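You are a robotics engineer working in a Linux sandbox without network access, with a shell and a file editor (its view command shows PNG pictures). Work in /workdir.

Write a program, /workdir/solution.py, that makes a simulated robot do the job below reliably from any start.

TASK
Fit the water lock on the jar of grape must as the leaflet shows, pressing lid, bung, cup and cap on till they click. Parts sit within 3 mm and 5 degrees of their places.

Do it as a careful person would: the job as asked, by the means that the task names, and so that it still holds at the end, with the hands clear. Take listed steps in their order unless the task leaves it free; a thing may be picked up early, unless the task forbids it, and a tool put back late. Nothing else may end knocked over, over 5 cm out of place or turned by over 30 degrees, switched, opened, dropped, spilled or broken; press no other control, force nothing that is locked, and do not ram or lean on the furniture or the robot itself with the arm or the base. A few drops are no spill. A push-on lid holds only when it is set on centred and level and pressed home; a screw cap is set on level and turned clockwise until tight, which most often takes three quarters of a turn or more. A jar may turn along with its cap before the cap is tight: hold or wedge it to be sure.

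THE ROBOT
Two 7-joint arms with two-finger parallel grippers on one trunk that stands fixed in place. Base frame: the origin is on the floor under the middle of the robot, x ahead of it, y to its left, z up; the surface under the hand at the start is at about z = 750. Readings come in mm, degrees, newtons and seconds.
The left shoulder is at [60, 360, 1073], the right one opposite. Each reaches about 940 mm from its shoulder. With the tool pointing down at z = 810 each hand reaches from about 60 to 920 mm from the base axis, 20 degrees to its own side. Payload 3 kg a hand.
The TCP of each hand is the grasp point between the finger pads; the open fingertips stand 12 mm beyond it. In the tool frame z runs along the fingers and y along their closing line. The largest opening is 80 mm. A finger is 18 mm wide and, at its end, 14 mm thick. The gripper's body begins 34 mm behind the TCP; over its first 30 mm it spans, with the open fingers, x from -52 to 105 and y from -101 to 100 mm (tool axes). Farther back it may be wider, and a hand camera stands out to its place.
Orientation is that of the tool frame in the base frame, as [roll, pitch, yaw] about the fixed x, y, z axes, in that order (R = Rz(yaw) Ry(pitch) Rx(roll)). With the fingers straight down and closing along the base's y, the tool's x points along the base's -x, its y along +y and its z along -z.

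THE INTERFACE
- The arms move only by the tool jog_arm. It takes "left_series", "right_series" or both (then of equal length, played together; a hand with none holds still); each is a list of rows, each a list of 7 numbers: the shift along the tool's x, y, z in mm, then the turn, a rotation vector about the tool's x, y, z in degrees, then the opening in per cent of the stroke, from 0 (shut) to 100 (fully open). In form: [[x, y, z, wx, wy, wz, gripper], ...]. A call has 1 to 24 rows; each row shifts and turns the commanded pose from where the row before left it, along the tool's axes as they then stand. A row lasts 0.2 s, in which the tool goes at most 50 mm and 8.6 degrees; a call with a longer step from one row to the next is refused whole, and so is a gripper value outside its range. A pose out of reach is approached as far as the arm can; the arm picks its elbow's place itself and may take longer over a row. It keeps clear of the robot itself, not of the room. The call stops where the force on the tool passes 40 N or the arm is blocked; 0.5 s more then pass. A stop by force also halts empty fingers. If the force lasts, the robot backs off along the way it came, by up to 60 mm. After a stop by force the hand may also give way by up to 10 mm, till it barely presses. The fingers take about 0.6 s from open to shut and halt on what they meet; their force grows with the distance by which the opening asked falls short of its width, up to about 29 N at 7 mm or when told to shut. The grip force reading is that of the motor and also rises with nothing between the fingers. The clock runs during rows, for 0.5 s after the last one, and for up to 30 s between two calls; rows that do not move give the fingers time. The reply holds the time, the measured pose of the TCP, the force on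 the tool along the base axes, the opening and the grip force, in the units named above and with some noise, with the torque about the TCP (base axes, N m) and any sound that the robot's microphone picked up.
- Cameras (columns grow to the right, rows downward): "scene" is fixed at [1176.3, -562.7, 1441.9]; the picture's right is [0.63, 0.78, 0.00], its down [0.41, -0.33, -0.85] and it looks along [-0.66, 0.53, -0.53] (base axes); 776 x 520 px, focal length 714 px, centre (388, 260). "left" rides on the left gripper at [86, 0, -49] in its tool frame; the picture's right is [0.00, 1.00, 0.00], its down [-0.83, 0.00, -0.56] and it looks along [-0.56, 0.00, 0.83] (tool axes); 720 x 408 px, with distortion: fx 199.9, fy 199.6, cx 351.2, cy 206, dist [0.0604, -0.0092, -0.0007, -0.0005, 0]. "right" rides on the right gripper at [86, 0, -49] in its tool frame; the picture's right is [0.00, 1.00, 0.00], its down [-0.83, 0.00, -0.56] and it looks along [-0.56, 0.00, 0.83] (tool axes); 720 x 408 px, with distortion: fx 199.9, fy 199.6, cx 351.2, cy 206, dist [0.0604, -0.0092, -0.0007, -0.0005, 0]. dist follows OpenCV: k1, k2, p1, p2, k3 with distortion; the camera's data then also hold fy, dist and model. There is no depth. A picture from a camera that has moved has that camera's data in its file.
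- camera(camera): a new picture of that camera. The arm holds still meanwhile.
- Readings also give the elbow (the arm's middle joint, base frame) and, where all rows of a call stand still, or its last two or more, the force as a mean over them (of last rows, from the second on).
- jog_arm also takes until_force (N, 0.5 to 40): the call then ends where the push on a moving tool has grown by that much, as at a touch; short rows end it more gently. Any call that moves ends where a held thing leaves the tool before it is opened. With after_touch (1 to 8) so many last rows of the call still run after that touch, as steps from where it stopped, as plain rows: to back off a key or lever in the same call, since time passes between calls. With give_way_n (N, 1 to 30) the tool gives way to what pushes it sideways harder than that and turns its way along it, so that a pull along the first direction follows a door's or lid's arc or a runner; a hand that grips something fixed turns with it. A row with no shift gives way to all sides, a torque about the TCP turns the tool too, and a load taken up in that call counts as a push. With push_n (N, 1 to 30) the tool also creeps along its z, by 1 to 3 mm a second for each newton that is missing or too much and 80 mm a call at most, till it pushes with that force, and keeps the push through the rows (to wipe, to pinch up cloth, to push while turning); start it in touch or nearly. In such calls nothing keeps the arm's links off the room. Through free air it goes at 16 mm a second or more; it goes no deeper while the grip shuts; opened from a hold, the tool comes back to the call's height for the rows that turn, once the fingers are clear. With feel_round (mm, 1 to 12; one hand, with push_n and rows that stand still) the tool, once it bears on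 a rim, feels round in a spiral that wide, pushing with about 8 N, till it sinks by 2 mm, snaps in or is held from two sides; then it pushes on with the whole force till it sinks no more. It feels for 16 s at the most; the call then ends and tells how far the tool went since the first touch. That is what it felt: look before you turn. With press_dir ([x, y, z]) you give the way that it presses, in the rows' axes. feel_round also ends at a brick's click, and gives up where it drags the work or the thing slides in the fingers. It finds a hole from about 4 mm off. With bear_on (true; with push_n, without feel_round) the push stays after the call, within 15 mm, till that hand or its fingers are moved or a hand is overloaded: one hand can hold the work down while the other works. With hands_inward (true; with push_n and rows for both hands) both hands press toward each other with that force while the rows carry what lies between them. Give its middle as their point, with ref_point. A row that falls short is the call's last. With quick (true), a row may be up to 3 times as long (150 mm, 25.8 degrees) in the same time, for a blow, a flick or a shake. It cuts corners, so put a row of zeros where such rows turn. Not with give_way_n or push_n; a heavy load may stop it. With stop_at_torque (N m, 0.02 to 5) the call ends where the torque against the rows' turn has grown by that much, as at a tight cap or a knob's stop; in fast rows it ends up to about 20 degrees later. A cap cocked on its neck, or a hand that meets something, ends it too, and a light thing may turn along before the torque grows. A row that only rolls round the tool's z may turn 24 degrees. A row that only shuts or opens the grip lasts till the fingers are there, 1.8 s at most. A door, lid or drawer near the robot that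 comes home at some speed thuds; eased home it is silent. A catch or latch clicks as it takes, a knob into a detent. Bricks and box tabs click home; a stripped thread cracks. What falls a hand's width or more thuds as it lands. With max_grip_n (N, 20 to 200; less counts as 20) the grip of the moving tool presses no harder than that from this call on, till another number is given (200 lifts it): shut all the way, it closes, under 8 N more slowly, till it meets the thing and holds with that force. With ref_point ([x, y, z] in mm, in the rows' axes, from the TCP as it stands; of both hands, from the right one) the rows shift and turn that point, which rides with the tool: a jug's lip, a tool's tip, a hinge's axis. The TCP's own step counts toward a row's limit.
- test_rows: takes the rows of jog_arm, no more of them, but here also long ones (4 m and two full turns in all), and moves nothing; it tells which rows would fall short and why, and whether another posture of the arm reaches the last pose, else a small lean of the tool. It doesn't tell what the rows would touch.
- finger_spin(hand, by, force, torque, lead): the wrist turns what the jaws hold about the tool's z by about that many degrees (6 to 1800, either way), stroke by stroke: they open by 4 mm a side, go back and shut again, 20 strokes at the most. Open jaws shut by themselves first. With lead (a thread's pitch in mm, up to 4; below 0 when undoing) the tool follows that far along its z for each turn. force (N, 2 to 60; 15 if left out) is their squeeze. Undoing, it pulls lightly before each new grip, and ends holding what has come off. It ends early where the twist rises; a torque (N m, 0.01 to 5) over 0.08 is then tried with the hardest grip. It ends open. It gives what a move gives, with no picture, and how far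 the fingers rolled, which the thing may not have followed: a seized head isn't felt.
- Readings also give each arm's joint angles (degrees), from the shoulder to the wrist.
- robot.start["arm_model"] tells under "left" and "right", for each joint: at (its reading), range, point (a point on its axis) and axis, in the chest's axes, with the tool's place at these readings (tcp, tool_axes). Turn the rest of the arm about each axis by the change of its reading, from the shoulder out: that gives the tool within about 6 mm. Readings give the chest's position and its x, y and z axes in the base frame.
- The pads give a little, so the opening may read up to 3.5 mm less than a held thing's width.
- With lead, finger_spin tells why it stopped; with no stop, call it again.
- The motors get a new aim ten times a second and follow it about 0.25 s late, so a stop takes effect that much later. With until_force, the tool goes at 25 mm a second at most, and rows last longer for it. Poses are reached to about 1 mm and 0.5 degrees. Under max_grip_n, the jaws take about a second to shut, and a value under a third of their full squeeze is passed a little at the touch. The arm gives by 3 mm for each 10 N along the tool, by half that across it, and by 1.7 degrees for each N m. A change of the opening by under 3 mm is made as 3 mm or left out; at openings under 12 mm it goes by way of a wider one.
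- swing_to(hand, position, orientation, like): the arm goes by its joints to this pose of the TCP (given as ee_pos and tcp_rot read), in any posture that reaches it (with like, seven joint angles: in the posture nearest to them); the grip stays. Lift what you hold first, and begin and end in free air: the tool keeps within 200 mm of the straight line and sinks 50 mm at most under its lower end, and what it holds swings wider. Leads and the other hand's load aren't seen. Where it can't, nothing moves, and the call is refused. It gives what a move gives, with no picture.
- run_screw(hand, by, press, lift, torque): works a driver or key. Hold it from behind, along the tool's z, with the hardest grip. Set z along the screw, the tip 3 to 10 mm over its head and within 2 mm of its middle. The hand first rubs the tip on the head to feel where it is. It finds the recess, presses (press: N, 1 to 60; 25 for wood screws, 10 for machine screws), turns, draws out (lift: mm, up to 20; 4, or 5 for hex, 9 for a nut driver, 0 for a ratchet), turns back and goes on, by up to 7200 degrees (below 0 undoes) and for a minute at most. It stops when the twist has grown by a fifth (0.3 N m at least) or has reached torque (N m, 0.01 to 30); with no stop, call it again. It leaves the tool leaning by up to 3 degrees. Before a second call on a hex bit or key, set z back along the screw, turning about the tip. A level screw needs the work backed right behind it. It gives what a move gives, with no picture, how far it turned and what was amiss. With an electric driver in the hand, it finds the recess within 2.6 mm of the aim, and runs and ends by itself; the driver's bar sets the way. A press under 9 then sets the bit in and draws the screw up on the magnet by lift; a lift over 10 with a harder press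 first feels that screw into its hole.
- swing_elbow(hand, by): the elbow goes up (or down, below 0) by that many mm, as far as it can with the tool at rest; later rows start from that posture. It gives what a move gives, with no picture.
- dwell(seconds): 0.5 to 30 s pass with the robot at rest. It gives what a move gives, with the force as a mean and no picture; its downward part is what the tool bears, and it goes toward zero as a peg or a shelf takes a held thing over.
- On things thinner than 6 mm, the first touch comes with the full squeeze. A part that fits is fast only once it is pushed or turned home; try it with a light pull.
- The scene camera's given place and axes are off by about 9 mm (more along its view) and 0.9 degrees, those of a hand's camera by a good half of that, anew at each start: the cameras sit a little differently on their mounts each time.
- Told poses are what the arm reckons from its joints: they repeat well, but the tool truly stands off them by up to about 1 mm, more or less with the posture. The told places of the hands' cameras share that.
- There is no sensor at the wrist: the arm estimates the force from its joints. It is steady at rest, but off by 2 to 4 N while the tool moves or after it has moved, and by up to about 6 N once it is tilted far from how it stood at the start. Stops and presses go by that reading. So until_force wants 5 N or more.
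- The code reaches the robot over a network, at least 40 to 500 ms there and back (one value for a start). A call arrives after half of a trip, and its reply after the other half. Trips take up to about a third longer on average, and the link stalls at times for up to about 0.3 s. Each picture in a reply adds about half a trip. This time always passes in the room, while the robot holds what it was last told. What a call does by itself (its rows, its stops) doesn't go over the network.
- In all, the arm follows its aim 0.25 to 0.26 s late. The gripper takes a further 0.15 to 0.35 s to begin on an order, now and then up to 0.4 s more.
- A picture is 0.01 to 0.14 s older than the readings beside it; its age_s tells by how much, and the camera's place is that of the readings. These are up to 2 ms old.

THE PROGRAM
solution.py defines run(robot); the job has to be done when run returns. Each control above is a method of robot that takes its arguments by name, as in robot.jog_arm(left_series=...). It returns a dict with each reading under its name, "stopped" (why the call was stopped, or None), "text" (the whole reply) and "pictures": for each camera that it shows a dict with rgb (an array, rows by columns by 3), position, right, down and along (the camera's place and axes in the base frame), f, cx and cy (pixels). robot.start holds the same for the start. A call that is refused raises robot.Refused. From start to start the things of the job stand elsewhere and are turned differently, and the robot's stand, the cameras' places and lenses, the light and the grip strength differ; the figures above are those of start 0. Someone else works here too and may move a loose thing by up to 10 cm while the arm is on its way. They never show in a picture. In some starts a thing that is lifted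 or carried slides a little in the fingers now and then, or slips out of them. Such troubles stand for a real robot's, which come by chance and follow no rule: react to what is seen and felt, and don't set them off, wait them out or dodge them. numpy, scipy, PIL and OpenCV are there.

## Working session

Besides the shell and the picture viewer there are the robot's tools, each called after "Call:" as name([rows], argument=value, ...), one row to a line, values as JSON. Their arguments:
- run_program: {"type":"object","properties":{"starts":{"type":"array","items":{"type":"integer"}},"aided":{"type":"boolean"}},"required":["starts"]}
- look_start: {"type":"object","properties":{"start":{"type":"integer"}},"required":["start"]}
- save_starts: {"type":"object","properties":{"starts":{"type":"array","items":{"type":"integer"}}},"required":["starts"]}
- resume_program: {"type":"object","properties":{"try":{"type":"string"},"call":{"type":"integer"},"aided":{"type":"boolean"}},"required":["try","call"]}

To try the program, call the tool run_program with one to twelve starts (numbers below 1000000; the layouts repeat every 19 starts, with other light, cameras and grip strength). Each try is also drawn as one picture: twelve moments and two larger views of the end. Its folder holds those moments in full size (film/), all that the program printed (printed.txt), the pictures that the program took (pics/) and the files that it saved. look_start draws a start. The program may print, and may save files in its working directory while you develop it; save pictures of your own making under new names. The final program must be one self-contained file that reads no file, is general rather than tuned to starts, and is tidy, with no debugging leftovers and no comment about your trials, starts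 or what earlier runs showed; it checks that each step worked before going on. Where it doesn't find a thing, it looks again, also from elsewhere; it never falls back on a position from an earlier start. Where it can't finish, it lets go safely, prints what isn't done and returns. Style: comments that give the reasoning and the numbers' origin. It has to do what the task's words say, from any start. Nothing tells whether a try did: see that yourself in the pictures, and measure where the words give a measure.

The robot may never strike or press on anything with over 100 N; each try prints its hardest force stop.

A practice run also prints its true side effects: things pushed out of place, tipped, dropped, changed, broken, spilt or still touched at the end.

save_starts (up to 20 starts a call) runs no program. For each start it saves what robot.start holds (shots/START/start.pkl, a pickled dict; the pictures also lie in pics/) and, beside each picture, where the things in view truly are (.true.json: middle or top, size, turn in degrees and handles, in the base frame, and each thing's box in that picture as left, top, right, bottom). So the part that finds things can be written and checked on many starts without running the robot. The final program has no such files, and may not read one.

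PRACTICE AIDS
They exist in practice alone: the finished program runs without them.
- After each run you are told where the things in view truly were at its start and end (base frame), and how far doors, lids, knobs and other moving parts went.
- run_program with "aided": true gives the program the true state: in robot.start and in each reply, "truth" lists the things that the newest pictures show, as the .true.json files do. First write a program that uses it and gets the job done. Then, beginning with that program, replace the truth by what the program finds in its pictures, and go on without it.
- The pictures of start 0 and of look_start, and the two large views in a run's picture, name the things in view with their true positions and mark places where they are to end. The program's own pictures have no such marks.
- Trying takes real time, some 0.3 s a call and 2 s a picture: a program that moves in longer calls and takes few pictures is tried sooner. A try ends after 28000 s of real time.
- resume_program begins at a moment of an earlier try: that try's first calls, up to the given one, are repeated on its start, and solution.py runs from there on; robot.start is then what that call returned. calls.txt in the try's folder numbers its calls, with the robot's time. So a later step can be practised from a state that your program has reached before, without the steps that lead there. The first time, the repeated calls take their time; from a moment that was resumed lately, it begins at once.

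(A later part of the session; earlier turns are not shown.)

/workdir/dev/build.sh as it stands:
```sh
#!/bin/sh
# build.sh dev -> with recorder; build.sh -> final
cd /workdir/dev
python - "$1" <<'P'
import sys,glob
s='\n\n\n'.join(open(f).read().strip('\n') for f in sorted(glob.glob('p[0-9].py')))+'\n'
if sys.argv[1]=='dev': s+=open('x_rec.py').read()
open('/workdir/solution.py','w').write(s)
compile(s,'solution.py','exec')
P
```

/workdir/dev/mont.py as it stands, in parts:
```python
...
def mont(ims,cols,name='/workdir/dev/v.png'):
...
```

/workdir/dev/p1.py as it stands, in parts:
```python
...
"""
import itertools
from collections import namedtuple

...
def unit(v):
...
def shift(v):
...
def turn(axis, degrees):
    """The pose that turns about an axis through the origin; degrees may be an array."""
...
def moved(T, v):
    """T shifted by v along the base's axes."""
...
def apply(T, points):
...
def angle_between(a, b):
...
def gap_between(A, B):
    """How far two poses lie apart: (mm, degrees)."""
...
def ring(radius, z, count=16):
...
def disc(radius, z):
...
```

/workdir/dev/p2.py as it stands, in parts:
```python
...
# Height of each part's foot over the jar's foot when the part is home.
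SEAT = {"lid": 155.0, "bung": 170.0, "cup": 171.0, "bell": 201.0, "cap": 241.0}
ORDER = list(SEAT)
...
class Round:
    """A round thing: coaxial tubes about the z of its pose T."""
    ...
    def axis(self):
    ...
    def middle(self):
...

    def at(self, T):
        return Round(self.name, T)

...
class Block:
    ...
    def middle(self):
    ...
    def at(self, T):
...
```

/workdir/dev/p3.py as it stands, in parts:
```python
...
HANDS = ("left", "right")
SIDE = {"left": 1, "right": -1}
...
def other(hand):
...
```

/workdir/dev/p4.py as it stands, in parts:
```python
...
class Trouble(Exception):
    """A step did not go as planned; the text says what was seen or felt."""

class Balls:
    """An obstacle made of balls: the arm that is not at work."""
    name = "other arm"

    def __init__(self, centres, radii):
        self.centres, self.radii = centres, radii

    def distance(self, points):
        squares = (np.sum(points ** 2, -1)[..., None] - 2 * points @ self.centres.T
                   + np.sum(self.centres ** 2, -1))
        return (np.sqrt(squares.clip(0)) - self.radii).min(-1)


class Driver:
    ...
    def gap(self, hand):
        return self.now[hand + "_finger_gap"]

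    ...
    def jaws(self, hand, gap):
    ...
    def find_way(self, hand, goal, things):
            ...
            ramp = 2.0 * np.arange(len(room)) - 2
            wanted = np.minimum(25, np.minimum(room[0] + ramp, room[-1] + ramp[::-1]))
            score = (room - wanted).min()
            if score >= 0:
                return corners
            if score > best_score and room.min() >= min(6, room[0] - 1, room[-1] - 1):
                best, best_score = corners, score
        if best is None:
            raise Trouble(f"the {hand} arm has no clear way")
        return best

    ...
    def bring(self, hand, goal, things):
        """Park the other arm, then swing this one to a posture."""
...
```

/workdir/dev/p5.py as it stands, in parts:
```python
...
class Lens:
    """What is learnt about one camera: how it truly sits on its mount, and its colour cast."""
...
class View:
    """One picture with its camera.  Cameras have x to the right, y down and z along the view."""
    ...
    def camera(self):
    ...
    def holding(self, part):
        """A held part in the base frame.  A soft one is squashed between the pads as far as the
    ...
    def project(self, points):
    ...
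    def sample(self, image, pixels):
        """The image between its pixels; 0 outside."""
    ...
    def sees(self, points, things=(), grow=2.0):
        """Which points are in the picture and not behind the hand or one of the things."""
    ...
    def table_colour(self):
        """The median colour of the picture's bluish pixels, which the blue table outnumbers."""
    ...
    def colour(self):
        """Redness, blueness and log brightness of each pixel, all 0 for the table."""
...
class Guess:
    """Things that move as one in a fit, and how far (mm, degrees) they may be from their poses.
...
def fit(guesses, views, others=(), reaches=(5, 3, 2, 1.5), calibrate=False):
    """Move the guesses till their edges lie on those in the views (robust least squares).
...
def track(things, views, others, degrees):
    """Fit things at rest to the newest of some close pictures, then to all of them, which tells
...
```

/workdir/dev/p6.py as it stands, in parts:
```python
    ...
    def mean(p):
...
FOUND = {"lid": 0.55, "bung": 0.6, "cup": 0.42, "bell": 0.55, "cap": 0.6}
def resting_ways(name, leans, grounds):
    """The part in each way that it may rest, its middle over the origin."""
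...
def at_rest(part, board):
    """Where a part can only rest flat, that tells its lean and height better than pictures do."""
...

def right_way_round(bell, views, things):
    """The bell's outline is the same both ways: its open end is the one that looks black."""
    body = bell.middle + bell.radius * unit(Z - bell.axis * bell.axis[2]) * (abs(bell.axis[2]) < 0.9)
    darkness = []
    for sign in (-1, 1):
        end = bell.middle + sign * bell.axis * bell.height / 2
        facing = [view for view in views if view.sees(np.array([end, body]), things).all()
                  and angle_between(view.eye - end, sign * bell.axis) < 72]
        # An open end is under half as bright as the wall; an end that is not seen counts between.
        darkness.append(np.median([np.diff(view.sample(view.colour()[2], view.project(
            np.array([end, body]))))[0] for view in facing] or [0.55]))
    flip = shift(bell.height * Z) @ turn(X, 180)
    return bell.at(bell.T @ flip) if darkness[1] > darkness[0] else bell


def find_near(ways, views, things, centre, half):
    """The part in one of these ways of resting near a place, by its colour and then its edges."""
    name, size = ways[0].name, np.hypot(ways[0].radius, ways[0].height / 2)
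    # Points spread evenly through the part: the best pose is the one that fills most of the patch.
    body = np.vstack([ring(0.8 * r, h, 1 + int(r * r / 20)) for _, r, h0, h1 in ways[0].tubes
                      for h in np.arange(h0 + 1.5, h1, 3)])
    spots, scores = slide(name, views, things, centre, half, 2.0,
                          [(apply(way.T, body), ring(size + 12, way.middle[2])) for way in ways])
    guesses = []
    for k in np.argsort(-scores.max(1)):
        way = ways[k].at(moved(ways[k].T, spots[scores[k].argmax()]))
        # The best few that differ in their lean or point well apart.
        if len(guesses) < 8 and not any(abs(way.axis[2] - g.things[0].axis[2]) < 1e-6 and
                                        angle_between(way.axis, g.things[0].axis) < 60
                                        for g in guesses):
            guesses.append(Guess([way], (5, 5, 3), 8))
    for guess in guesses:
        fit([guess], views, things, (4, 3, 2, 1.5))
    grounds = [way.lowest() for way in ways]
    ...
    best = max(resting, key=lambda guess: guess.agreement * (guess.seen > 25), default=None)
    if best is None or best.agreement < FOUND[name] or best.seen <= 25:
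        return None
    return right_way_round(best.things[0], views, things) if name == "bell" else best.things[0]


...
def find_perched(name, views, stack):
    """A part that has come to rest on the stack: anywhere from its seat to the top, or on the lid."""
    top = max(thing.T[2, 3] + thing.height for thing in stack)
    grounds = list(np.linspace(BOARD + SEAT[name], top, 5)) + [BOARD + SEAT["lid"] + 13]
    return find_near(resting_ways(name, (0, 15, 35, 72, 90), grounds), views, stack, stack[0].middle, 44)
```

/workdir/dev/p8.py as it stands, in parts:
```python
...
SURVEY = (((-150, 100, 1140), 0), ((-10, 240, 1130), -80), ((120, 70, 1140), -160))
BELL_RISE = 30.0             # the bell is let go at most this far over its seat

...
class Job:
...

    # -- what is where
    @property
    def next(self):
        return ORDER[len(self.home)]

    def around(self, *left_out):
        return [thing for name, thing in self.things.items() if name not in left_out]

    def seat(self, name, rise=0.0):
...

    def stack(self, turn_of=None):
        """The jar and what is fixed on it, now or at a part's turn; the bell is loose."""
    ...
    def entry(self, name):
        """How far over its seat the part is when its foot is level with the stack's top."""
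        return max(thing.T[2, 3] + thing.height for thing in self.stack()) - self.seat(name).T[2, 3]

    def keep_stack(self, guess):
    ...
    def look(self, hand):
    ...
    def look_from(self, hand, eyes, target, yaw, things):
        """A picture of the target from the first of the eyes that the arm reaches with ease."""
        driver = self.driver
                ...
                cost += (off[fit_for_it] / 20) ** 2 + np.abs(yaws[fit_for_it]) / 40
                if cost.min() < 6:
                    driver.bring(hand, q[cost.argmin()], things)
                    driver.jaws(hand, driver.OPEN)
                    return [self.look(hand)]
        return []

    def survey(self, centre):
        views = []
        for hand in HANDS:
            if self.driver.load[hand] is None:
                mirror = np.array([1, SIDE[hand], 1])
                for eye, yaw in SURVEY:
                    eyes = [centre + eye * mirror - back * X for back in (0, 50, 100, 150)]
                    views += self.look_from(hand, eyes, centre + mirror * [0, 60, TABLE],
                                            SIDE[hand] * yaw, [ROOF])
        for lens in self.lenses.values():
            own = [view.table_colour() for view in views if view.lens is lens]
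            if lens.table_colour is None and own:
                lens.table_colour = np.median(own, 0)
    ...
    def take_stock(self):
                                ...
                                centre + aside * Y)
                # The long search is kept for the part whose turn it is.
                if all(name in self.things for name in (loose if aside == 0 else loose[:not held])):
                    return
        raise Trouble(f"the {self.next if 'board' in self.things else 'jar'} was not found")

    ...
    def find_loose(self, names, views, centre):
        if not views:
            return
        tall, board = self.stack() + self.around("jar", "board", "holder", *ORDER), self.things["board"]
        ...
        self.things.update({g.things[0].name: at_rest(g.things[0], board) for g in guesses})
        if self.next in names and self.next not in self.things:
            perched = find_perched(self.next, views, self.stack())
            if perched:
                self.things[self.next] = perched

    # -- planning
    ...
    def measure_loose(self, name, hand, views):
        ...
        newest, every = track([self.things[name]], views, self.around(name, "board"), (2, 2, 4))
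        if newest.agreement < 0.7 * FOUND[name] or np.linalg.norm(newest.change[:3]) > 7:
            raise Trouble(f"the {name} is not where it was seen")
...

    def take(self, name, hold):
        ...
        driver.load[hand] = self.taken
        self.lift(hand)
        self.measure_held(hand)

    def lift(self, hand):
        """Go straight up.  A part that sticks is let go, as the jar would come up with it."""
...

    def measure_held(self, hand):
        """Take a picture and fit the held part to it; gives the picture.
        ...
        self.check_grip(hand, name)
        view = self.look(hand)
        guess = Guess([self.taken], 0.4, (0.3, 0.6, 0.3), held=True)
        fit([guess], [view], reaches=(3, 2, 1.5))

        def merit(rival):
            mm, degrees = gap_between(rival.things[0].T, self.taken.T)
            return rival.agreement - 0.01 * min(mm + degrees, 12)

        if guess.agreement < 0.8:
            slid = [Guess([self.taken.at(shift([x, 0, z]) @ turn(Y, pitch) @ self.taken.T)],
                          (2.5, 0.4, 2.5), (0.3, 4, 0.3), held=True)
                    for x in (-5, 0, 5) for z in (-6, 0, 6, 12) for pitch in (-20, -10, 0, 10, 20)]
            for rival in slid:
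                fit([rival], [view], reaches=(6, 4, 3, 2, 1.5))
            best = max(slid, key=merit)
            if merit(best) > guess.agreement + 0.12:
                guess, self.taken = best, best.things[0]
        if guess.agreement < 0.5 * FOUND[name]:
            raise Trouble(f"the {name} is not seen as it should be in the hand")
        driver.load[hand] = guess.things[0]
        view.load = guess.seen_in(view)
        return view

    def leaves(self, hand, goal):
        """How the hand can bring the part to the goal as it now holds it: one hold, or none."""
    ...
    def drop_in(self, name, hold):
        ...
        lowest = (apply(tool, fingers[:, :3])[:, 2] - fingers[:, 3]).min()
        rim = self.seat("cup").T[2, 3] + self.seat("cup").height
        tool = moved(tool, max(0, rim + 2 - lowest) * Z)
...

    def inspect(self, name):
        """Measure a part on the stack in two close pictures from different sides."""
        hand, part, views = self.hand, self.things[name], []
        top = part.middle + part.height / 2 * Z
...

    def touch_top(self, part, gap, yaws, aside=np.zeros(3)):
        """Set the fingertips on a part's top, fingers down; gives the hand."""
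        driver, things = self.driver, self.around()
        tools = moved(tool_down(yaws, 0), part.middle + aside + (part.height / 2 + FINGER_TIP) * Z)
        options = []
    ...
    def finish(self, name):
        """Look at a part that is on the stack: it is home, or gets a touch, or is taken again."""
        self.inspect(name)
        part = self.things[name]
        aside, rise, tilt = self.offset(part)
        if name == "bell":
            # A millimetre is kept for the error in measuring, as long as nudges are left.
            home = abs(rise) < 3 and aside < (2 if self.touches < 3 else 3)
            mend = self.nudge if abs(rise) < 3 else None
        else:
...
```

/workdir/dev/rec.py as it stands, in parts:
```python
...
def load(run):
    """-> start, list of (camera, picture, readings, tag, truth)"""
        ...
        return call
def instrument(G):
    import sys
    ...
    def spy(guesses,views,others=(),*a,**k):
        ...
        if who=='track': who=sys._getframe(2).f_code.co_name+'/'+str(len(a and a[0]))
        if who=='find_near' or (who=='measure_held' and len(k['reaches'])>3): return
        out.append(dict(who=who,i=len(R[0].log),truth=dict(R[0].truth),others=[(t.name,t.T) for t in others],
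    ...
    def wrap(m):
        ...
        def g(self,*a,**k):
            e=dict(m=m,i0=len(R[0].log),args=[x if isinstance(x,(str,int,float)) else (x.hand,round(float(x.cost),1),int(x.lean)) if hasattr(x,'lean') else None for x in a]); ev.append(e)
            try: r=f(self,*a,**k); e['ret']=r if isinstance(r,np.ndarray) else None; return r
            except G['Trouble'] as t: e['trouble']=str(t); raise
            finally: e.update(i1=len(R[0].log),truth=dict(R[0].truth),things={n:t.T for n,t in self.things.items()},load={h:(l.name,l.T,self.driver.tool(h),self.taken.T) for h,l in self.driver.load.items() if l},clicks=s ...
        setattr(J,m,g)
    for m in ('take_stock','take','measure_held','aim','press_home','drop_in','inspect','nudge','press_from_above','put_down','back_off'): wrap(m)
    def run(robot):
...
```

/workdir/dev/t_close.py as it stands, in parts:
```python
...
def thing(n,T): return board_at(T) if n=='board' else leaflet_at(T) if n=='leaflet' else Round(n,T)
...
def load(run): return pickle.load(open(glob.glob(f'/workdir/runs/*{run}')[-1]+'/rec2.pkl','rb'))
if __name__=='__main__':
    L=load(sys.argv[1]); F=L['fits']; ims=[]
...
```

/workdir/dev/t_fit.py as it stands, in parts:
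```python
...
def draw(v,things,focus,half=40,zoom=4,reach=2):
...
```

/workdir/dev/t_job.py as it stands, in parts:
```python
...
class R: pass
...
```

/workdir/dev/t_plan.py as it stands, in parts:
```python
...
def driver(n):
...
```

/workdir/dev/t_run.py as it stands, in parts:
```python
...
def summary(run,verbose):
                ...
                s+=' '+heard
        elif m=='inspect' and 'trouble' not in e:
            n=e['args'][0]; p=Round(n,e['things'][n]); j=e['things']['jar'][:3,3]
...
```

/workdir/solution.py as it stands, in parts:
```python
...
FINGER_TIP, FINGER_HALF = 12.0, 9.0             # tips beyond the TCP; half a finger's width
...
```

```bash
cd /workdir/dev; python - <<'P'
import re
def sub(f,a,b,n=1):
    s=open(f).read(); assert s.count(a)>=1,(f,a); open(f,'w').write(s.replace(a,b) if n==0 else s.replace(a,b,n))
sub('p2.py','"bell": 201.0','"bell": 200.5')
# ends of the bell
s=open('p6.py').read(); i=s.index('def right_way_round'); j=s.index('def find_near')
s=s[:i]+'''def right_way_round(bell, views, things):
    """The bell's outline is the same both ways round, so its ends are told apart by their shading:
    the middle is darker than the rim by 0.45 or more (log brightness) in the open end, and by
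    0.15 at most in the closed one.  Close views count for more."""
    evidence = 0
    for view in views:
        for h, sign in ((0, -1), (bell.height, 1)):
            rim, inside = apply(bell.T, ring(10.4, h)), apply(bell.T, disc(7, h))
            sight = view.eye - rim.mean(0)
            if angle_between(sight, sign * bell.axis) < 66 and view.sees(rim, things).all():
                rim, inside = (view.sample(view.colour()[2], view.project(p)) for p in (rim, inside))
                evidence += sign * (np.median(rim) - np.percentile(inside, 25) - 0.3) / (sight @ sight)
    return bell.at(bell.T @ shift(bell.height * Z) @ turn(X, 180)) if evidence > 0 else bell


'''+s[j:]
s=s.replace('''    if best is None or best.agreement < FOUND[name] or best.seen <= 25:
        return None
    return right_way_round(best.things[0], views, things) if name == "bell" else best.things[0]
''','''    return best.things[0] if best and best.agreement >= FOUND[name] and best.seen > 25 else None
''')
open('p6.py','w').write(s)

sub('p8.py','''                if cost.min() < 6:
                    driver.bring(hand, q[cost.argmin()], things)
                    driver.jaws(hand, driver.OPEN)
                    return [self.look(hand)]
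        return []
''','''                if cost.min() < 6:
                    with contextlib.suppress(NoWay):
                        driver.bring(hand, q[cost.argmin()], things)
                        driver.jaws(hand, driver.OPEN)
                        return [self.look(hand)]
        return []

    def look_down_on(self, top, eyes):
        """Two close pictures of a place on the stack from different sides.  The eyes are given
        as (mm toward the robot, mm up) from it, in the order of preference."""
        views = []
        for hand, yaw in itertools.product((self.hand, other(self.hand)), (0, -70)):
            yaw *= SIDE[hand]
            if len(views) < 2 and self.driver.load[hand] is None:
                places = [top + turn(Z, yaw)[:3, :3] @ [-back, 0, up] for back, up in eyes]
                views += self.look_from(hand, places, top, yaw, self.around())
        return views
''')
sub('p1.py','import itertools\n','import contextlib\nimport itertools\n')
sub('p4.py','''class Balls:''','''class NoWay(Trouble):
    """No clear way to a posture was found; nothing has moved."""


class Balls:''')
sub('p4.py','raise Trouble(f"the {hand} arm has no clear way")','raise NoWay(f"the {hand} arm has no clear way")')
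sub('p8.py','''        if self.next in names and self.next not in self.things:
            perched = find_perched(self.next, views, self.stack())
            if perched:
                self.things[self.next] = perched
''','''        if "bell" in names and "bell" in self.things:
            self.tell_ends_apart(views)

    def find_on_stack(self, name):
        """A part that is not on the ground may have come to rest on the stack, or in the cup."""
        seat = self.seat(name)
        views = self.look_down_on(seat.middle + seat.height / 2 * Z, STEEP_EYES)
        part = find_perched(name, views + self.views, self.stack())
        if part:
            self.things[name] = right_way_round(part, views, self.stack()) if name == "bell" else part

    def tell_ends_apart(self, views):
        """The survey may have seen neither end of a lying bell, so one is looked into from close by."""
        bell, others, close = self.things["bell"], self.around("bell", "board"), []
        free = [hand for hand in HANDS if self.driver.load[hand] is None]
        ends = sorted((bell.axis, -bell.axis), key=lambda end: end[0]) if abs(bell.axis[2]) < 0.5 else []
        for end, hand in itertools.product(ends, sorted(free, key=lambda hand: -SIDE[hand] * bell.middle[1])):
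            eyes = [bell.middle + far * unit(end + Z) for far in (180, 240, 320)]
            close = close or self.look_from(hand, eyes, bell.middle, 0, self.around())
        if close:
            newest, _ = track([bell], close, others, (2, 2, 4))
            if newest.agreement > FOUND["bell"]:
                bell, views = newest.things[0], close
        self.things["bell"] = at_rest(right_way_round(bell, views, others), self.things["board"])
''')
sub('p8.py','''                # The long search is kept for the part whose turn it is.
                if all(name in self.things for name in (loose if aside == 0 else loose[:not held])):
                    return
''','''                if aside == 0 and self.next in loose and self.next not in self.things:
                    self.find_on_stack(self.next)
                # The long search is kept for the part whose turn it is.
                wanted = loose if aside == 0 else set(loose) & {self.next}
                if all(name in self.things for name in wanted):
                    return
''')
sub('p8.py','''BELL_RISE = 30.0 ''','''# Close looks at the stack, as (mm toward the robot, mm up) from a part's top.  The bell shows only
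# through the cup's mouth, so it needs the steep ones.
CLOSE_EYES, STEEP_EYES = ((80, 110), (110, 150)), ((45, 122), (60, 160))
BELL_RISE = 30.0 ''')
s=open('p8.py').read(); i=s.index('        hand, part, views = self.hand, self.things[name], []'); j=s.index('        if not views:\n            raise Trouble(f"no hand can look')
s=s[:i]+'''        part = self.things[name]
        views = self.look_down_on(part.middle + part.height / 2 * Z, STEEP_EYES if name == "bell" else CLOSE_EYES)
'''+s[j:]
s=s.replace("np.linalg.norm(newest.change[:3]) > 7","np.linalg.norm(newest.change[:3]) > 12")
s=s.replace('''            home = abs(rise) < 3 and aside < (2 if self.touches < 3 else 3)
            mend = self.nudge if abs(rise) < 3 else None''','''            in_cup = -6 < rise < 4
            home = in_cup and aside < (2 if self.touches < 3 else 3)
            mend = self.nudge if in_cup else None''')
i=s.index('        view = self.look(hand)\n        guess = Guess([self.taken], 0.4'); j=s.index('        if guess.agreement < 0.5 * FOUND[name]:')
s=s[:i]+'''        view = self.look(hand)
        if first:
            # Where this camera sees the plane midway between the pads; the part stays in that.
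            guess = Guess([self.taken], (0.05, 1, 0.05), 0.05, held=True)
            fit([guess], [view], reaches=(4, 3, 2))
            self.taken = guess.things[0]

        def tried(part, mm, degrees, reaches):
            guess = Guess([part], (mm, 0.02, mm), (0.02, degrees, 0.02), held=True)
            fit([guess], [view], reaches=reaches)
            return guess

        def merit(rival):
            mm, degrees = gap_between(rival.things[0].T, self.taken.T)
            return rival.agreement - 0.01 * min(mm + degrees, 12)

        guess = tried(self.taken, 0.4, 0.6, (3, 2, 1.5))
        if guess.agreement < 0.8:
            slid = [self.taken.at(shift([x, 0, z]) @ turn(Y, pitch) @ self.taken.T)
                    for x in (-5, 0, 5) for z in (-6, 0, 6, 12) for pitch in (-20, -10, 0, 10, 20)]
            best = max((tried(part, 2.5, 4, (6, 4, 3, 2, 1.5)) for part in slid), key=merit)
            if merit(best) > guess.agreement + 0.12:
                guess, self.taken = best, best.things[0]
'''+s[j:]
s=s.replace("def measure_held(self, hand):","def measure_held(self, hand, first=False):").replace("        self.lift(hand)\n        self.measure_held(hand)","        self.lift(hand)\n        self.measure_held(hand, first=True)")
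open('p8.py','w').write(s)

s=open('rec.py').read()
s=s.replace("""        if who=='find_near' or (who=='measure_held' and len(k['reaches'])>3): return""","""        if who=='tried': who='measure_held'
        if who=='find_near' or (who=='measure_held' and len(k['reaches'])>3): return""")
s=s.replace("""            try: r=f(self,*a,**k); e['ret']=r if isinstance(r,np.ndarray) else None; return r
""","""            try:
                r=f(self,*a,**k); e['ret']=r if isinstance(r,np.ndarray) else None
                if SCENE and m in('measure_held','take_stock'): e['scene']=R[0].camera(camera='scene')['pictures']['scene']['n']; e['view']=getattr(r,'n',None)
                return r
""").replace("def instrument(G):","SCENE=True\ndef instrument(G):")
open('rec.py','w').write(s)
P
./build.sh dev; python - <<'P'
import sys; sys.path.insert(0,'/workdir/dev')
from t_job import *
# is the bell in the cup found from the two steep views?
for run in ('015_start64','015_start63','015_start68','015_start80'):
    L=load(run); f=[f for f in L['fits'] if f['who']=='inspect' and f['guesses'][1]['things'][0][0]=='bell'][0]
    V=[view(L,v) for v in f['views']]; stack=[Round(n,T) for n,T in f['guesses'][0]['before']]
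    t=time.time(); p=find_perched('bell',V,stack); print(run,p and ((p.T[:3,3]-stack[0].T[:3,3]).round(1),p.axis.round(2),right_way_round(p,V,stack).axis.round(2)),time.time()-t)
P
```

```text
015_start64 (array([  4.3,  12.4, 201.1]), array([-0.15, -0.23,  0.96]), array([-0.15, -0.23,  0.96])) 0.9382455348968506
015_start63 (array([ -0.3,   1. , 200.8]), array([-0.01, -0.06,  1.  ]), array([-0.01, -0.06,  1.  ])) 0.8446781635284424
015_start68 None 0.8859400749206543
015_start80 (array([  3.3,  11. , 201.8]), array([-0.15, -0.21,  0.97]), array([-0.15, -0.21,  0.97])) 0.8210594654083252
```

```bash
cd /workdir/dev; python - <<'P'
s=open('p8.py').read()
i=s.index('    def find_on_stack(self, name):'); j=s.index('    def tell_ends_apart')
s=s[:i]+s[j:]
s=s.replace('''                    self.find_on_stack(self.next)
''','''                    self.inspect(self.seat(self.next), FOUND[self.next], views)
''')
i=s.index('    def inspect(self, name):'); j=s.index('    def touch_top')
s=s[:i]+'''    def inspect(self, part, least, survey=()):
        """Measure a part that should be on the stack, in two close pictures.  If less than this
        share of its outline is met there, it is looked for all over the stack."""
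        name = part.name
        self.things[name] = part
        views = self.look_down_on(part.top, STEEP_EYES if name == "bell" else CLOSE_EYES)
        del self.things[name]
        if not views:
            raise Trouble(f"no hand can look at the {name}")
        # Of the bell only the top is seen, which tells little about its tilt.
        stack, guess = Guess(self.stack(), (3, 3, 2), 0.15), Guess([part], 3, 0.5 if name == "bell" else 3)
        fit([stack, guess], views, reaches=(8, 6, 4, 3, 2, 1.5))
        if guess.agreement > least:
            self.keep_stack(stack)
            self.things[name] = guess.things[0]
        elif part := find_perched(name, [*views, *survey], self.stack()):
            # A bell that leans in the cup is dealt with as if it stood upright under its top.
            upright = name == "bell" and part.top[2] < self.seat("cup").top[2]
            self.things[name] = part.at(shift(part.top - part.height * Z)) if upright else part

'''+s[j:]
s=s.replace('''        self.inspect(name)
        part = self.things[name]
''','''        self.inspect(self.things[name], 0.7 * FOUND[name])
        if name not in self.things:
            raise Trouble(f"the {name} is not seen where it was left")
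        part = self.things[name]
''')
s=s.replace("part.middle + aside + (part.height / 2 + FINGER_TIP) * Z","part.top + aside + FINGER_TIP * Z")
s=s.replace('''rim = self.seat("cup").T[2, 3] + self.seat("cup").height''','''rim = self.seat("cup").top[2]''')
s=s.replace("max(thing.T[2, 3] + thing.height for thing in self.stack())","max(thing.top[2] for thing in self.stack())")
open('p8.py','w').write(s)
s=open('p6.py').read()
s=s.replace("max(thing.T[2, 3] + thing.height for thing in stack)","max(thing.top[2] for thing in stack)")
s=s.replace('''    return find_near(resting_ways(name, (0, 15, 35, 72, 90), grounds), views, stack, stack[0].middle, 44)''','''    part = find_near(resting_ways(name, (0, 15, 35, 72, 90), grounds), views, stack, stack[0].middle, 44)
    return right_way_round(part, views, stack) if part and name == "bell" else part''')
open('p6.py','w').write(s)
s=open('p2.py').read()
s=s.replace('''    def at(self, T):
        return Round(self.name, T)''','''    @property
    def top(self):
        return self.T[:3, 3] + self.axis * self.height

    def at(self, T):
        return Round(self.name, T)''')
open('p2.py','w').write(s)
s=open('rec.py').read()
s=s.replace("else (x.hand,round(float(x.cost),1),int(x.lean)) if hasattr(x,'lean') else None","else (x.hand,round(float(x.cost),1),int(x.lean)) if hasattr(x,'lean') else getattr(x,'name',None)")
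open('rec.py','w').write(s)
s=open('t_run.py').read()
s=s.replace("elif m=='inspect' and 'trouble' not in e:","elif m=='inspect' and e['args'][0] not in e['things']: s='insp-none'\n        elif m=='inspect' and 'trouble' not in e:")
open('t_run.py','w').write(s)
P
python --version; ./build.sh dev; python -m pyflakes ../solution.py 2>&1 | head
```

```text
Python 3.13.15
python3.13: No module named pyflakes
```

Call:
run_program(starts=[69,70,71,72,73,74,75,86], aided=true)

```text
start 69: the program ran to its end; ended at 466 s after 385 calls; force stops 0; side effects: none; picture: runs/016_start69/film.png
truly, at the start (base frame, mm): water lock bell middle [708.0, -60.0, 778.0], turned 66.0 degrees; collared lid middle [553.0, -209.0, 772.0], turned 78.0 degrees; rubber bung middle [689.0, -135.0, 771.0], turned -53.0 degrees; water lock cup middle [485.0, 114.0, 779.0], turned -178.0 degrees; vented cap middle [707.0, 114.0, 765.0], turned 63.0 degrees; water lock leaflet middle [329.0, -274.0, 883.0], turned 87.0 degrees; jar of grape must middle [570.0, -25.0, 840.0], turned 90.0 degrees
truly, at the end (base frame, mm): water lock bell middle [569.0, -24.0, 979.0], turned 112.0 degrees; collared lid middle [570.0, -25.0, 928.0], turned 33.0 degrees; rubber bung middle [570.0, -25.0, 941.0], turned -178.0 degrees; water lock cup middle [570.0, -25.0, 969.0], turned -46.0 degrees; vented cap middle [570.0, -25.0, 1006.0], turned -17.0 degrees; water lock leaflet middle [329.0, -274.0, 883.0], turned 87.0 degrees
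Moving the cup to a better place.
The lid is fitted.
The bung is fitted.
The cup is fitted.
The bell is fitted.
The cap is fitted.
The water lock is fitted.

start 70: the program ran to its end; ended at 741 s after 496 calls; force stops 0; side effects: none; picture: runs/016_start70/film.png
truly, at the start (base frame, mm): water lock bell middle [531.0, 54.0, 778.0], turned 102.0 degrees; collared lid middle [704.0, 184.0, 772.0], turned -116.0 degrees; rubber bung middle [514.0, -47.0, 765.0], turned 107.0 degrees; water lock cup middle [765.0, -158.0, 779.0], turned -151.0 degrees; vented cap middle [639.0, -152.0, 765.0], turned -89.0 degrees; jar of grape must middle [680.0, -25.0, 840.0], turned -90.0 degrees; water lock leaflet middle [921.0, 223.0, 883.0], turned -94.0 degrees; wine board middle [660.0, -25.0, 768.0], turned -90.0 degrees
truly, at the end (base frame, mm): water lock bell middle [678.0, -26.0, 978.0], turned 91.0 degrees; collared lid middle [679.0, -25.0, 928.0], turned -131.0 degrees; rubber bung middle [679.0, -25.0, 941.0], turned -76.0 degrees; water lock cup middle [679.0, -25.0, 969.0], turned -51.0 degrees; vented cap middle [679.0, -25.0, 1006.0], turned 136.0 degrees
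The lid is fitted.
The bung is fitted.
The cup is fitted.
The bell is fitted.
Trouble: the cap stayed on the rim.
Trouble: the cap is not where it was seen.
Trouble: there is no place to put the cap down.
The cap is fitted.
The water lock is fitted.

start 71: the program ran to its end; ended at 460 s after 317 calls; force stops 0; side effects: none; picture: runs/016_start71/film.png
truly, at the start (base frame, mm): water lock bell middle [626.0, 108.0, 778.0], turned -88.0 degrees; collared lid middle [551.0, -246.0, 771.0], turned -93.0 degrees; rubber bung middle [547.0, -155.0, 771.0], turned 29.0 degrees; water lock cup middle [462.0, 164.0, 779.0], turned -85.0 degrees; vented cap middle [671.0, -38.0, 765.0], turned 108.0 degrees; jar of grape must middle [570.0, -25.0, 840.0], turned 90.0 degrees; water lock leaflet middle [324.0, -361.0, 883.0], turned 91.0 degrees; wine board middle [590.0, -25.0, 768.0], turned 90.0 degrees
truly, at the end (base frame, mm): water lock bell middle [573.0, -25.0, 978.0], turned -28.0 degrees; collared lid middle [571.0, -25.0, 928.0], turned 103.0 degrees; rubber bung middle [571.0, -25.0, 941.0], turned 13.0 degrees; water lock cup middle [571.0, -25.0, 969.0], turned 56.0 degrees; vented cap middle [571.0, -25.0, 1006.0], turned 137.0 degrees; water lock leaflet middle [324.0, -361.0, 883.0], turned 91.0 degrees
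The lid is fitted.
The bung is fitted.
The cup is fitted.
The bell is fitted.
The cap is fitted.
The water lock is fitted.

start 72: the program ran to its end; ended at 398 s after 324 calls; force stops 0; side effects: none; picture: runs/016_start72/film.png
truly, at the start (base frame, mm): water lock bell middle [689.0, 88.0, 778.0], turned 29.0 degrees; collared lid middle [583.0, -221.0, 772.0], turned 151.0 degrees; rubber bung middle [719.0, -210.0, 771.0], turned 5.0 degrees; water lock cup middle [606.0, 292.0, 771.0], turned -113.0 degrees; vented cap middle [659.0, 151.0, 765.0], turned 71.0 degrees; water lock leaflet middle [382.0, -298.0, 883.0], turned 94.0 degrees; jar of grape must middle [620.0, -25.0, 840.0], turned 90.0 degrees; wine board middle [640.0, -25.0, 768.0], turned 90.0 degrees
truly, at the end (base frame, mm): water lock bell middle [621.0, -25.0, 979.0], turned 46.0 degrees; collared lid middle [621.0, -25.0, 928.0], turned 135.0 degrees; rubber bung middle [621.0, -25.0, 941.0], turned 21.0 degrees; water lock cup middle [621.0, -25.0, 969.0], turned -28.0 degrees; vented cap middle [621.0, -25.0, 1006.0], turned 101.0 degrees; water lock leaflet middle [382.0, -298.0, 883.0], turned 94.0 degrees
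The lid is fitted.
The bung is fitted.
The cup is fitted.
The bell is fitted.
The cap is fitted.
The water lock is fitted.

start 73: the program ran to its end; ended at 578 s after 355 calls; force stops 0; side effects: lock bell is still touched; picture: runs/016_start73/film.png
truly, at the start (base frame, mm): water lock bell middle [744.0, 84.0, 761.0], turned 104.0 degrees; collared lid middle [587.0, -333.0, 772.0], turned 3.0 degrees; rubber bung middle [661.0, -234.0, 771.0], turned -134.0 degrees; water lock cup middle [530.0, 114.0, 773.0], turned 125.0 degrees; vented cap middle [643.0, 89.0, 764.0], turned -48.0 degrees; water lock leaflet middle [335.0, -456.0, 883.0], turned 89.0 degrees; jar of grape must middle [570.0, -125.0, 840.0], turned 90.0 degrees; wine board middle [590.0, -125.0, 768.0], turned 90.0 degrees
truly, at the end (base frame, mm): water lock bell middle [495.0, -472.0, 1162.0], turned 97.0 degrees; collared lid middle [570.0, -125.0, 928.0], turned 31.0 degrees; rubber bung middle [570.0, -125.0, 941.0], turned 165.0 degrees; water lock cup middle [570.0, -125.0, 969.0], turned 45.0 degrees; vented cap middle [643.0, 89.0, 764.0], turned -48.0 degrees; water lock leaflet middle [335.0, -456.0, 883.0], turned 89.0 degrees
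Moving the bell to a better place.
The lid is fitted.
The bung is fitted.
The cup is fitted.
Trouble: the jar is not where it was seen.
Trouble: there is no place to put the bell down.
Trouble: there is no place to put the bell down.
Trouble: there is no place to put the bell down.
Trouble: there is no place to put the bell down.
Trouble: there is no place to put the bell down.
Not done: bell, cap not fitted.

start 74: the program ran to its end; ended at 392 s after 234 calls; force stops 0; side effects: none; picture: runs/016_start74/film.png
truly, at the start (base frame, mm): water lock bell middle [595.0, -3.0, 778.0], turned -110.0 degrees; collared lid middle [693.0, 148.0, 772.0], turned 161.0 degrees; rubber bung middle [504.0, 143.0, 765.0], turned -80.0 degrees; water lock cup middle [779.0, -198.0, 779.0], turned 34.0 degrees; vented cap middle [520.0, -145.0, 763.0], turned 86.0 degrees; jar of grape must middle [680.0, -25.0, 840.0], turned -90.0 degrees; wine board middle [660.0, -25.0, 768.0], turned -90.0 degrees; water lock leaflet middle [939.0, 197.0, 883.0], turned -89.0 degrees
truly, at the end (base frame, mm): water lock bell middle [595.0, -3.0, 778.0], turned -110.0 degrees; collared lid middle [680.0, -25.0, 928.0], turned 67.0 degrees; rubber bung middle [500.0, 103.0, 763.0], turned -159.0 degrees; water lock cup middle [781.0, -195.0, 779.0], turned 72.0 degrees; vented cap middle [520.0, -145.0, 763.0], turned 86.0 degrees
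The lid is fitted.
Trouble: a swing of the right arm stopped: stopped (right hand): the held thing left the tool; the commanded pose is now the measured one.
Trouble: no hand can take the bung where it lies.
Trouble: no hand can take the bung where it lies.
Trouble: no hand can take the bung where it lies.
Trouble: no hand can take the bung where it lies.
Not done: bung, cup, bell, cap not fitted.

start 75: the program ran to its end; ended at 604 s after 437 calls; force stops 0; side effects: none; picture: runs/016_start75/film.png
truly, at the start (base frame, mm): water lock bell middle [645.0, -193.0, 778.0], turned 72.0 degrees; collared lid middle [702.0, 176.0, 772.0], turned -178.0 degrees; rubber bung middle [553.0, 179.0, 771.0], turned -180.0 degrees; water lock cup middle [848.0, -205.0, 771.0], turned 121.0 degrees; vented cap middle [540.0, 118.0, 765.0], turned -162.0 degrees; jar of grape must middle [680.0, -25.0, 840.0], turned -90.0 degrees; water lock leaflet middle [926.0, 251.0, 883.0], turned -85.0 degrees; wine board middle [660.0, -25.0, 768.0], turned -90.0 degrees
truly, at the end (base frame, mm): water lock bell middle [679.0, -24.0, 979.0], turned 87.0 degrees; collared lid middle [680.0, -25.0, 928.0], turned 105.0 degrees; rubber bung middle [680.0, -25.0, 941.0], turned -165.0 degrees; water lock cup middle [680.0, -25.0, 969.0], turned 132.0 degrees; vented cap middle [680.0, -25.0, 1006.0], turned -117.0 degrees
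Moving the cup to a better place.
Trouble: the cup did not come up with the hand.
Moving the cup to a better place.
The lid is fitted.
The bung is fitted.
The cup is fitted.
The bell is fitted.
The cap is fitted.
The water lock is fitted.

start 86: the program ran to its end; ended at 731 s after 574 calls; force stops 0; side effects: none; picture: runs/016_start86/film.png
truly, at the start (base frame, mm): water lock bell middle [715.0, 168.0, 761.0], turned 177.0 degrees; collared lid middle [559.0, -276.0, 772.0], turned 141.0 degrees; rubber bung middle [663.0, -145.0, 771.0], turned 161.0 degrees; water lock cup middle [567.0, 162.0, 773.0], turned 125.0 degrees; vented cap middle [630.0, 95.0, 765.0], turned 90.0 degrees; jar of grape must middle [570.0, -75.0, 840.0], turned 90.0 degrees; wine board middle [590.0, -75.0, 768.0], turned 90.0 degrees; water lock leaflet middle [306.0, -342.0, 883.0], turned 90.0 degrees
truly, at the end (base frame, mm): water lock bell middle [568.0, -75.0, 979.0], turned 139.0 degrees; collared lid middle [571.0, -75.0, 928.0], turned 139.0 degrees; rubber bung middle [571.0, -75.0, 941.0], turned 69.0 degrees; water lock cup middle [571.0, -75.0, 969.0], turned 45.0 degrees; vented cap middle [571.0, -75.0, 1006.0], turned 101.0 degrees; water lock leaflet middle [306.0, -342.0, 883.0], turned 90.0 degrees
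The lid is fitted.
The bung is fitted.
The cup is fitted.
Trouble: the jar is not where it was seen.
Trouble: the jar is not where it was seen.
Trouble: the bell was put down to be taken afresh.
Trouble: the jar is not where it was seen.
Trouble: the jar is not where it was seen.
Trouble: the bell was put down to be taken afresh.
The bell is fitted.
The cap is fitted.
The water lock is fitted.
```

```bash
cd /workdir/dev; python t_run.py 016 | cut -c1-520
```

```text
016_start69 layout 12 OK [0.0, 0.0, 0.0, 1.4, 0.0] take_stock 
   cup l c1.4 l80 put_down held[ 1.5  1.3 -2.8]t-3 take_stock 
   lid r c0.1 l0 t[1 0 3]16[0 0 1] snap aim(stack[-0.2  0.2]) insp[-0.7 -0.3  0.7]t1 
   bung r c0.4 l0 t[1 1 1]16[1 1 1]24[1 1 0] snap aim(stack[-0.9 -0.1]) insp[ 0.7  0.2 -0.4]t1 
   cup r c1.1 l40 t[1 0 23]F16[2 0 -1] snap aim(stack[ 0.6 -0.8])  SLID[1.7 1.4] insp[-0.1  0.3 -0.2]t1 
   bell r c1.0 l30 aim(stack[ 0.6 -0.7])  SLID[1.8 1.2] held[ 2.3  0.6 -2.6]t0 insp[-1.1  0.9 -1.2]t0 true[-1.  1.] 
   cap l c0.2 l0 t[0 0 1]16[0 -1 -1] snap aim(stack[0.  0.8]) insp[ 0.4 -0.1 -0.3]t2
016_start70 layout 13 OK [0.0, 0.0, 0.0, 1.7, 0.0] take_stock 
   lid l c0.1 l0 t[1 0 3]16[2 1 1] snap aim(stack[-1.9 -0.4]) insp[-0.4 -1.4 -0. ]t1 
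   bung l c1.6 l30 t[1 0 11]F16[1 0 1]16[1 0 0]24[1 0 -1] snap aim(stack[-3.4 -1.1]) insp[ 0.8  0.4 -0.4]t2 
   cup r c2.0 l50 t[0 1 1]16[0 1 1]24[0 0 0] snap aim(stack[ 1.8 -0.9]) held[-0.6 -0.4 -2.5]t-1 insp[0.7 0.6 0.2]t0 
   bell r c0.3 l0 aim(stack[ 1.5 -1.1]) insp[-0.8 -0.9 -1. ]t0 true[-1. -1.] 
   cap r c0.1 l0 held[ 5.6 -0.8 -5.7]t3 t[1 1 12]F16[1 -2 8]  !!the cap stayed on the rim aim(stack[ 1.1 -2. ]) held[ 5.3 -0.3 -5.2]t-3 held[ 5.5 -0.6 -5.7]t-4 held[ 5.  -0.2 -5.1]t-3 back_off take_stock t[1 0 12]F16[2 1 6]16[3 1 5]24[3 2 3]30[4 2 2]  aim(stack[ 0.9 -2.1]) held[ 5.  -0.9 -5.3]t2 SLID[ 3.3 21.7] held[ 4.9 -0.  -6.1]t-3 held[ 4.5 -0.4 -5.3]t-2 insp[8.5 4.2 0.1]t10 
   cap r c1.2 l10 !!the cap is not where it was seen back_off take_stock insp[8.1 3.2 5.8]t33 
   cap l c0.6 l30 back_off take_stock t[1 1 6]F16[1 0 -2]16[1 0 -2] snap, pop snap aim(stack[-2.8  0.8]) held[ 0.9 -0.3  0.1]t-4 held[ 0.9 -0.8  0.4]t-4 held[ 1.1 -0.2  0.4]t-4 insp[0.  0.1 0.1]t2
016_start71 layout 14 OK [0.0, 0.0, 0.0, 2.2, 0.0] take_stock 
   lid r c0.1 l0 t[0 -1 2]16[0 -1 1] snap aim(stack[-1.3 -0.1]) insp[0.2 1.5 0.8]t2 
   bung r c0.2 l0 t[0 1 1]16[1 1 0]24[1 1 -1] snap aim(stack[-1.3  1.4]) held[-0.8  2.5 -0.2]t0 insp[ 1.   0.6 -1.1]t1 
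   cup l c1.3 l40 t[-1 0 2]16[0 0 1]24[0 0 0] snap aim(stack[ 2.1 -1.3]) insp[ 0.2  0.4 -0.7]t1 
   bell l c0.3 l0 aim(stack[ 1.  -0.5]) insp[ 1.8  0.2 -1.2]t0 true[2. 0.] 
   cap r c3.0 l30 held[0.2 1.3 0.3]t3 t[0 0 7]F16[0 0 -2]16[0 0 -2] snap, pop snap aim(stack[ 1.2 -0.7]) held[0.  1.1 0.5]t-3 held[0.4 1.1 0.3]t-3 held[-0.   0.8 -0. ]t-3 insp[ 1.1 -0.1 -0.5]t2
016_start72 layout 15 OK [0.0, 0.0, 0.0, 0.0, 0.0] take_stock 
   lid r c0.1 l0 t[0 0 3]16[-1 -1 2] snap aim(stack[-0.2  0.8]) insp[-0.1 -0.7  0.4]t1 
   bung r c0.2 l0 t[0 0 1]16[1 1 1]24[1 1 -2] snap aim(stack[-0.6  0.2]) insp[ 0.8  0.5 -0.3]t2 
   cup l c3.7 l80 t[0 0 24]F16[-1 0 0] snap aim(stack[1.5 0.6]) insp[-0.2  1.2  0.1]t1 
   bell l c0.5 l0 aim(stack[ 0.6 -0.1]) insp[ 0.9 -0.4 -0.8]t0 true[0. 0.] 
   cap l c0.0 l0 t[0 0 1]16[0 0 0] snap aim(stack[ 0.5 -0.1]) insp[-0.   0.1  0.4]t1
016_start73 layout 16 FAIL [0.0, 0.0, 0.0, 399.4, 331.2] take_stock 
   bell l c0.4 l-100 held[ 1.2  0.8 -3.2]t1 put_down held[ 0.9  0.6 -3.4]t1 take_stock 
   lid r c0.1 l0 t[1 0 4]16[3 -1 2] snap aim(stack[-2.  -1.2]) held[ 2.7  1.3 -2.8]t-1 held[ 2.9  1.4 -3.1]t-1  SLID[2.4 0.2] insp[0.6 2.  0.3]t1 
   bung r c0.5 l0 t[0 0 12]F16[0 0 2]16[0 0 2]24[1 0 0] snap aim(stack[-2.   0.8]) held[ 1.5  1.4 -2.6]t-0 SLID[3.8 0.8] insp[ 0.5 -0.3  0. ]t2 
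   cup l c1.2 l40 t[0 -1 24]F16[-1 -1 0] snap aim(stack[3.2 1. ]) insp[0.2 0.5 0. ]t1 
   bell r c2.5 l60  !!the jar is not where it was seen back_off take_stock back_off take_stock back_off take_stock back_off take_stock back_off
016_start74 layout 17 FAIL [0.0, 283.7, 274.2, 219.3, 314.7] take_stock 
   lid l c0.1 l0 t[0 1 2]16[0 1 1] snap aim(stack[0.5 0. ]) insp[-0.2 -0.   0.1]t1 
   bung r c1.7 l30  !!a swing of the right arm stopped: stopped (right hand): the held thing left the tool; the commanded pose is now the measured one back_off take_stock back_off take_stock back_off take_stock back_off take_stock back_off
016_start75 layout 18 OK [0.0, 0.0, 0.0, 1.4, 0.0] take_stock 
   cup r c0.7 l-120 !!the cup did not come up with the hand back_off take_stock 
   cup r c0.7 l-120 put_down  SLID[1.1 3.2] take_stock 
   lid l c0.1 l0 t[1 0 3]16[2 0 1] snap aim(stack[-0.9  0.9])  SLID[5.5 0.4] insp[-0.1  0.5  0.9]t0 
   bung r c0.2 l0 t[1 0 1]16[1 0 1]24[1 0 -1] snap aim(stack[-0.6 -0.1]) insp[-0.  -0.1 -0.1]t0 
   cup r c1.3 l40 t[0 0 0]16[0 0 -1] snap aim(stack[-0.4 -0.3]) insp[0.1 0.4 0.2]t1 
   bell r c0.3 l0 aim(stack[-0.8 -0.3]) insp[-0.9  0.8 -0.1]t0 true[-1.  1.] 
   cap r c0.1 l0 t[1 0 1]16[1 0 0] snap aim(stack[-0.6 -0.1]) insp[ 0.1 -0.  -0.2]t1
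016_start86 layout 10 OK [0.0, 0.0, 0.0, 3.0, 0.0] take_stock 
   lid r c0.1 l0 t[0 -1 3]16[0 -1 2] snap aim(stack[-0.7  1.1]) insp[ 0.  -0.3  0.3]t1 
   bung r c1.2 l10 t[1 0 11]F16[1 0 1]16[1 1 1]24[1 0 0] snap aim(stack[-1.1  0.8]) insp[ 0.9  0.6 -0.4]t2 
   cup l c1.5 l40 t[-1 0 23]F16[-1 0 1]16[-1 0 1]24[-1 0 0] snap aim(stack[2.5 0.2]) insp[-0.3  1.8 -0.1]t2 
   bell l c2.8 l70  !!the jar is not where it was seen back_off take_stock  !!the jar is not where it was seen back_off take_stock put_down held[-0.9  1.7 -0.1]t-5 SLID[ 9.5 15. ] back_off take_stock 
   bell l c4.6 l70  !!the jar is not where it was seen held[-6.2  0.9  8.2]t8 SLID[13.9  7.9] back_off take_stock  !!the jar is not where it was seen held[-6.8  0.5  8.8]t-8 back_off take_stock put_down  SLID[11.1  6.9] back_off take_stock 
   bell r c5.4 l50 aim(stack[ 0.9 -0.5])  SLID[2.5 4. ] held[-0.   1.2 -0.3]t-3 insp[ 1.8 -0.6 -0.8]t0 true[ 2. -1.] 
   cap l c0.0 l0 t[0 1 12]F16[1 1 1] snap aim(stack[0.7 0.4]) held[ 1.2  1.5 -2.8]t2 SLID[1.6 1.7] held[ 0.8  1.1 -2.6]t-1 held[ 1.7  0.8 -2.9]t-2 insp[ 0.2 -0.1 -0.3]t1
```

```bash
cd /workdir/dev; cat > t_scene.py <<'P'
from t_close import *
def scene_view(L,n,lens,tool=None,gap=80):
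    p=L['pics'][n]; return View({**p,'rgb':cv2.imdecode(p['rgb'],1)},lens,tool,gap)
def calibrated(L):
    e=[e for e in L['events'] if e['m']=='take_stock'][0]; lens=Lens()
    lens.information=np.diag(1/np.r_[9,9,15,np.radians([0.9]*3)]**2)
    V=scene_view(L,e['scene'],lens); lens.table_colour=V.table_colour()
    T={n:thing(n,t) for n,t in e['things'].items()}
    G=[Guess([t],0.01,0.01) for n,t in T.items() if n!='holder']
    fit(G,[V],reaches=(16,12,9,6,4,3,2,1.5),calibrate=True)
    return lens,V,T,{g.things[0].name:(round(float(g.agreement),2),int(g.seen)) for g in G}
if __name__=='__main__':
    ims=[]
    for run in sys.argv[1:]:
        L=load(run); lens,V,T,a=calibrated(L); print(run,lens.error[:3,3].round(1),Rotation.from_matrix(lens.error[:3,:3]).as_rotvec(degrees=True).round(2),a)
        aims=[e for e in L['events'] if e['m']=='aim']; done=set()
        for a in aims:
            if a['args'][0] in done: continue
            done.add(a['args'][0])
            e=[e for e in L['events'] if e['m']=='measure_held' and a['i0']<=e['i0']<a['i1'] and 'scene' in e][-1]
            (h,(n,Tl,tool,taken)),=e['load'].items(); gap=L['log'][e['i0']][3][h+'_finger_gap']
            V=scene_view(L,e['scene'],lens,tool,gap); p=V.holding(Round(n,Tl))
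            st=[Round(k,t) for k,t in a['things'].items() if k in ['jar']+ORDER[:ORDER.index(n)] and k!='bell']
            ims.append(draw(V,st+[p],p.at(moved(p.T,-35*Z)),half=60,zoom=2.4))
    mont(ims,5)
P
python t_scene.py 016_start70 016_start71 016_start86 016_start72 | cut -c1-260
```

```text
016_start70 [  7.7   3.  -10.7] [-0.82 -0.26 -0.03] {'jar': (0.62, 63), 'board': (0.72, 40), 'leaflet': (0.03, 97), 'lid': (0.96, 91), 'bung': (1.0, 46), 'cup': (0.05, 12), 'bell': (1.0, 40), 'cap': (1.0, 28)}
016_start71 [-2.9 -4.2  3.9] [-0.69  0.91 -0.48] {'jar': (0.96, 48), 'board': (1.0, 31), 'leaflet': (0.29, 75), 'lid': (0.94, 79), 'bung': (1.0, 24), 'cup': (0.74, 65), 'bell': (1.0, 24), 'cap': (1.0, 25)}
016_start86 [  0.4 -11.4   3.6] [ 0.49  0.86 -0.84] {'jar': (0.83, 59), 'board': (0.99, 34), 'leaflet': (0.48, 84), 'lid': (0.96, 85), 'bung': (1.0, 30), 'cup': (0.86, 96), 'bell': (0.83, 41), 'cap': (1.0, 27)}
016_start72 [-7.7 -1.2  9.5] [0.11 0.7  0.54] {'jar': (0.87, 55), 'board': (1.0, 61), 'leaflet': (0.24, 73), 'lid': (0.71, 51), 'bung': (1.0, 25), 'cup': (0.5, 94), 'bell': (0.96, 28), 'cap': (1.0, 28)}
```

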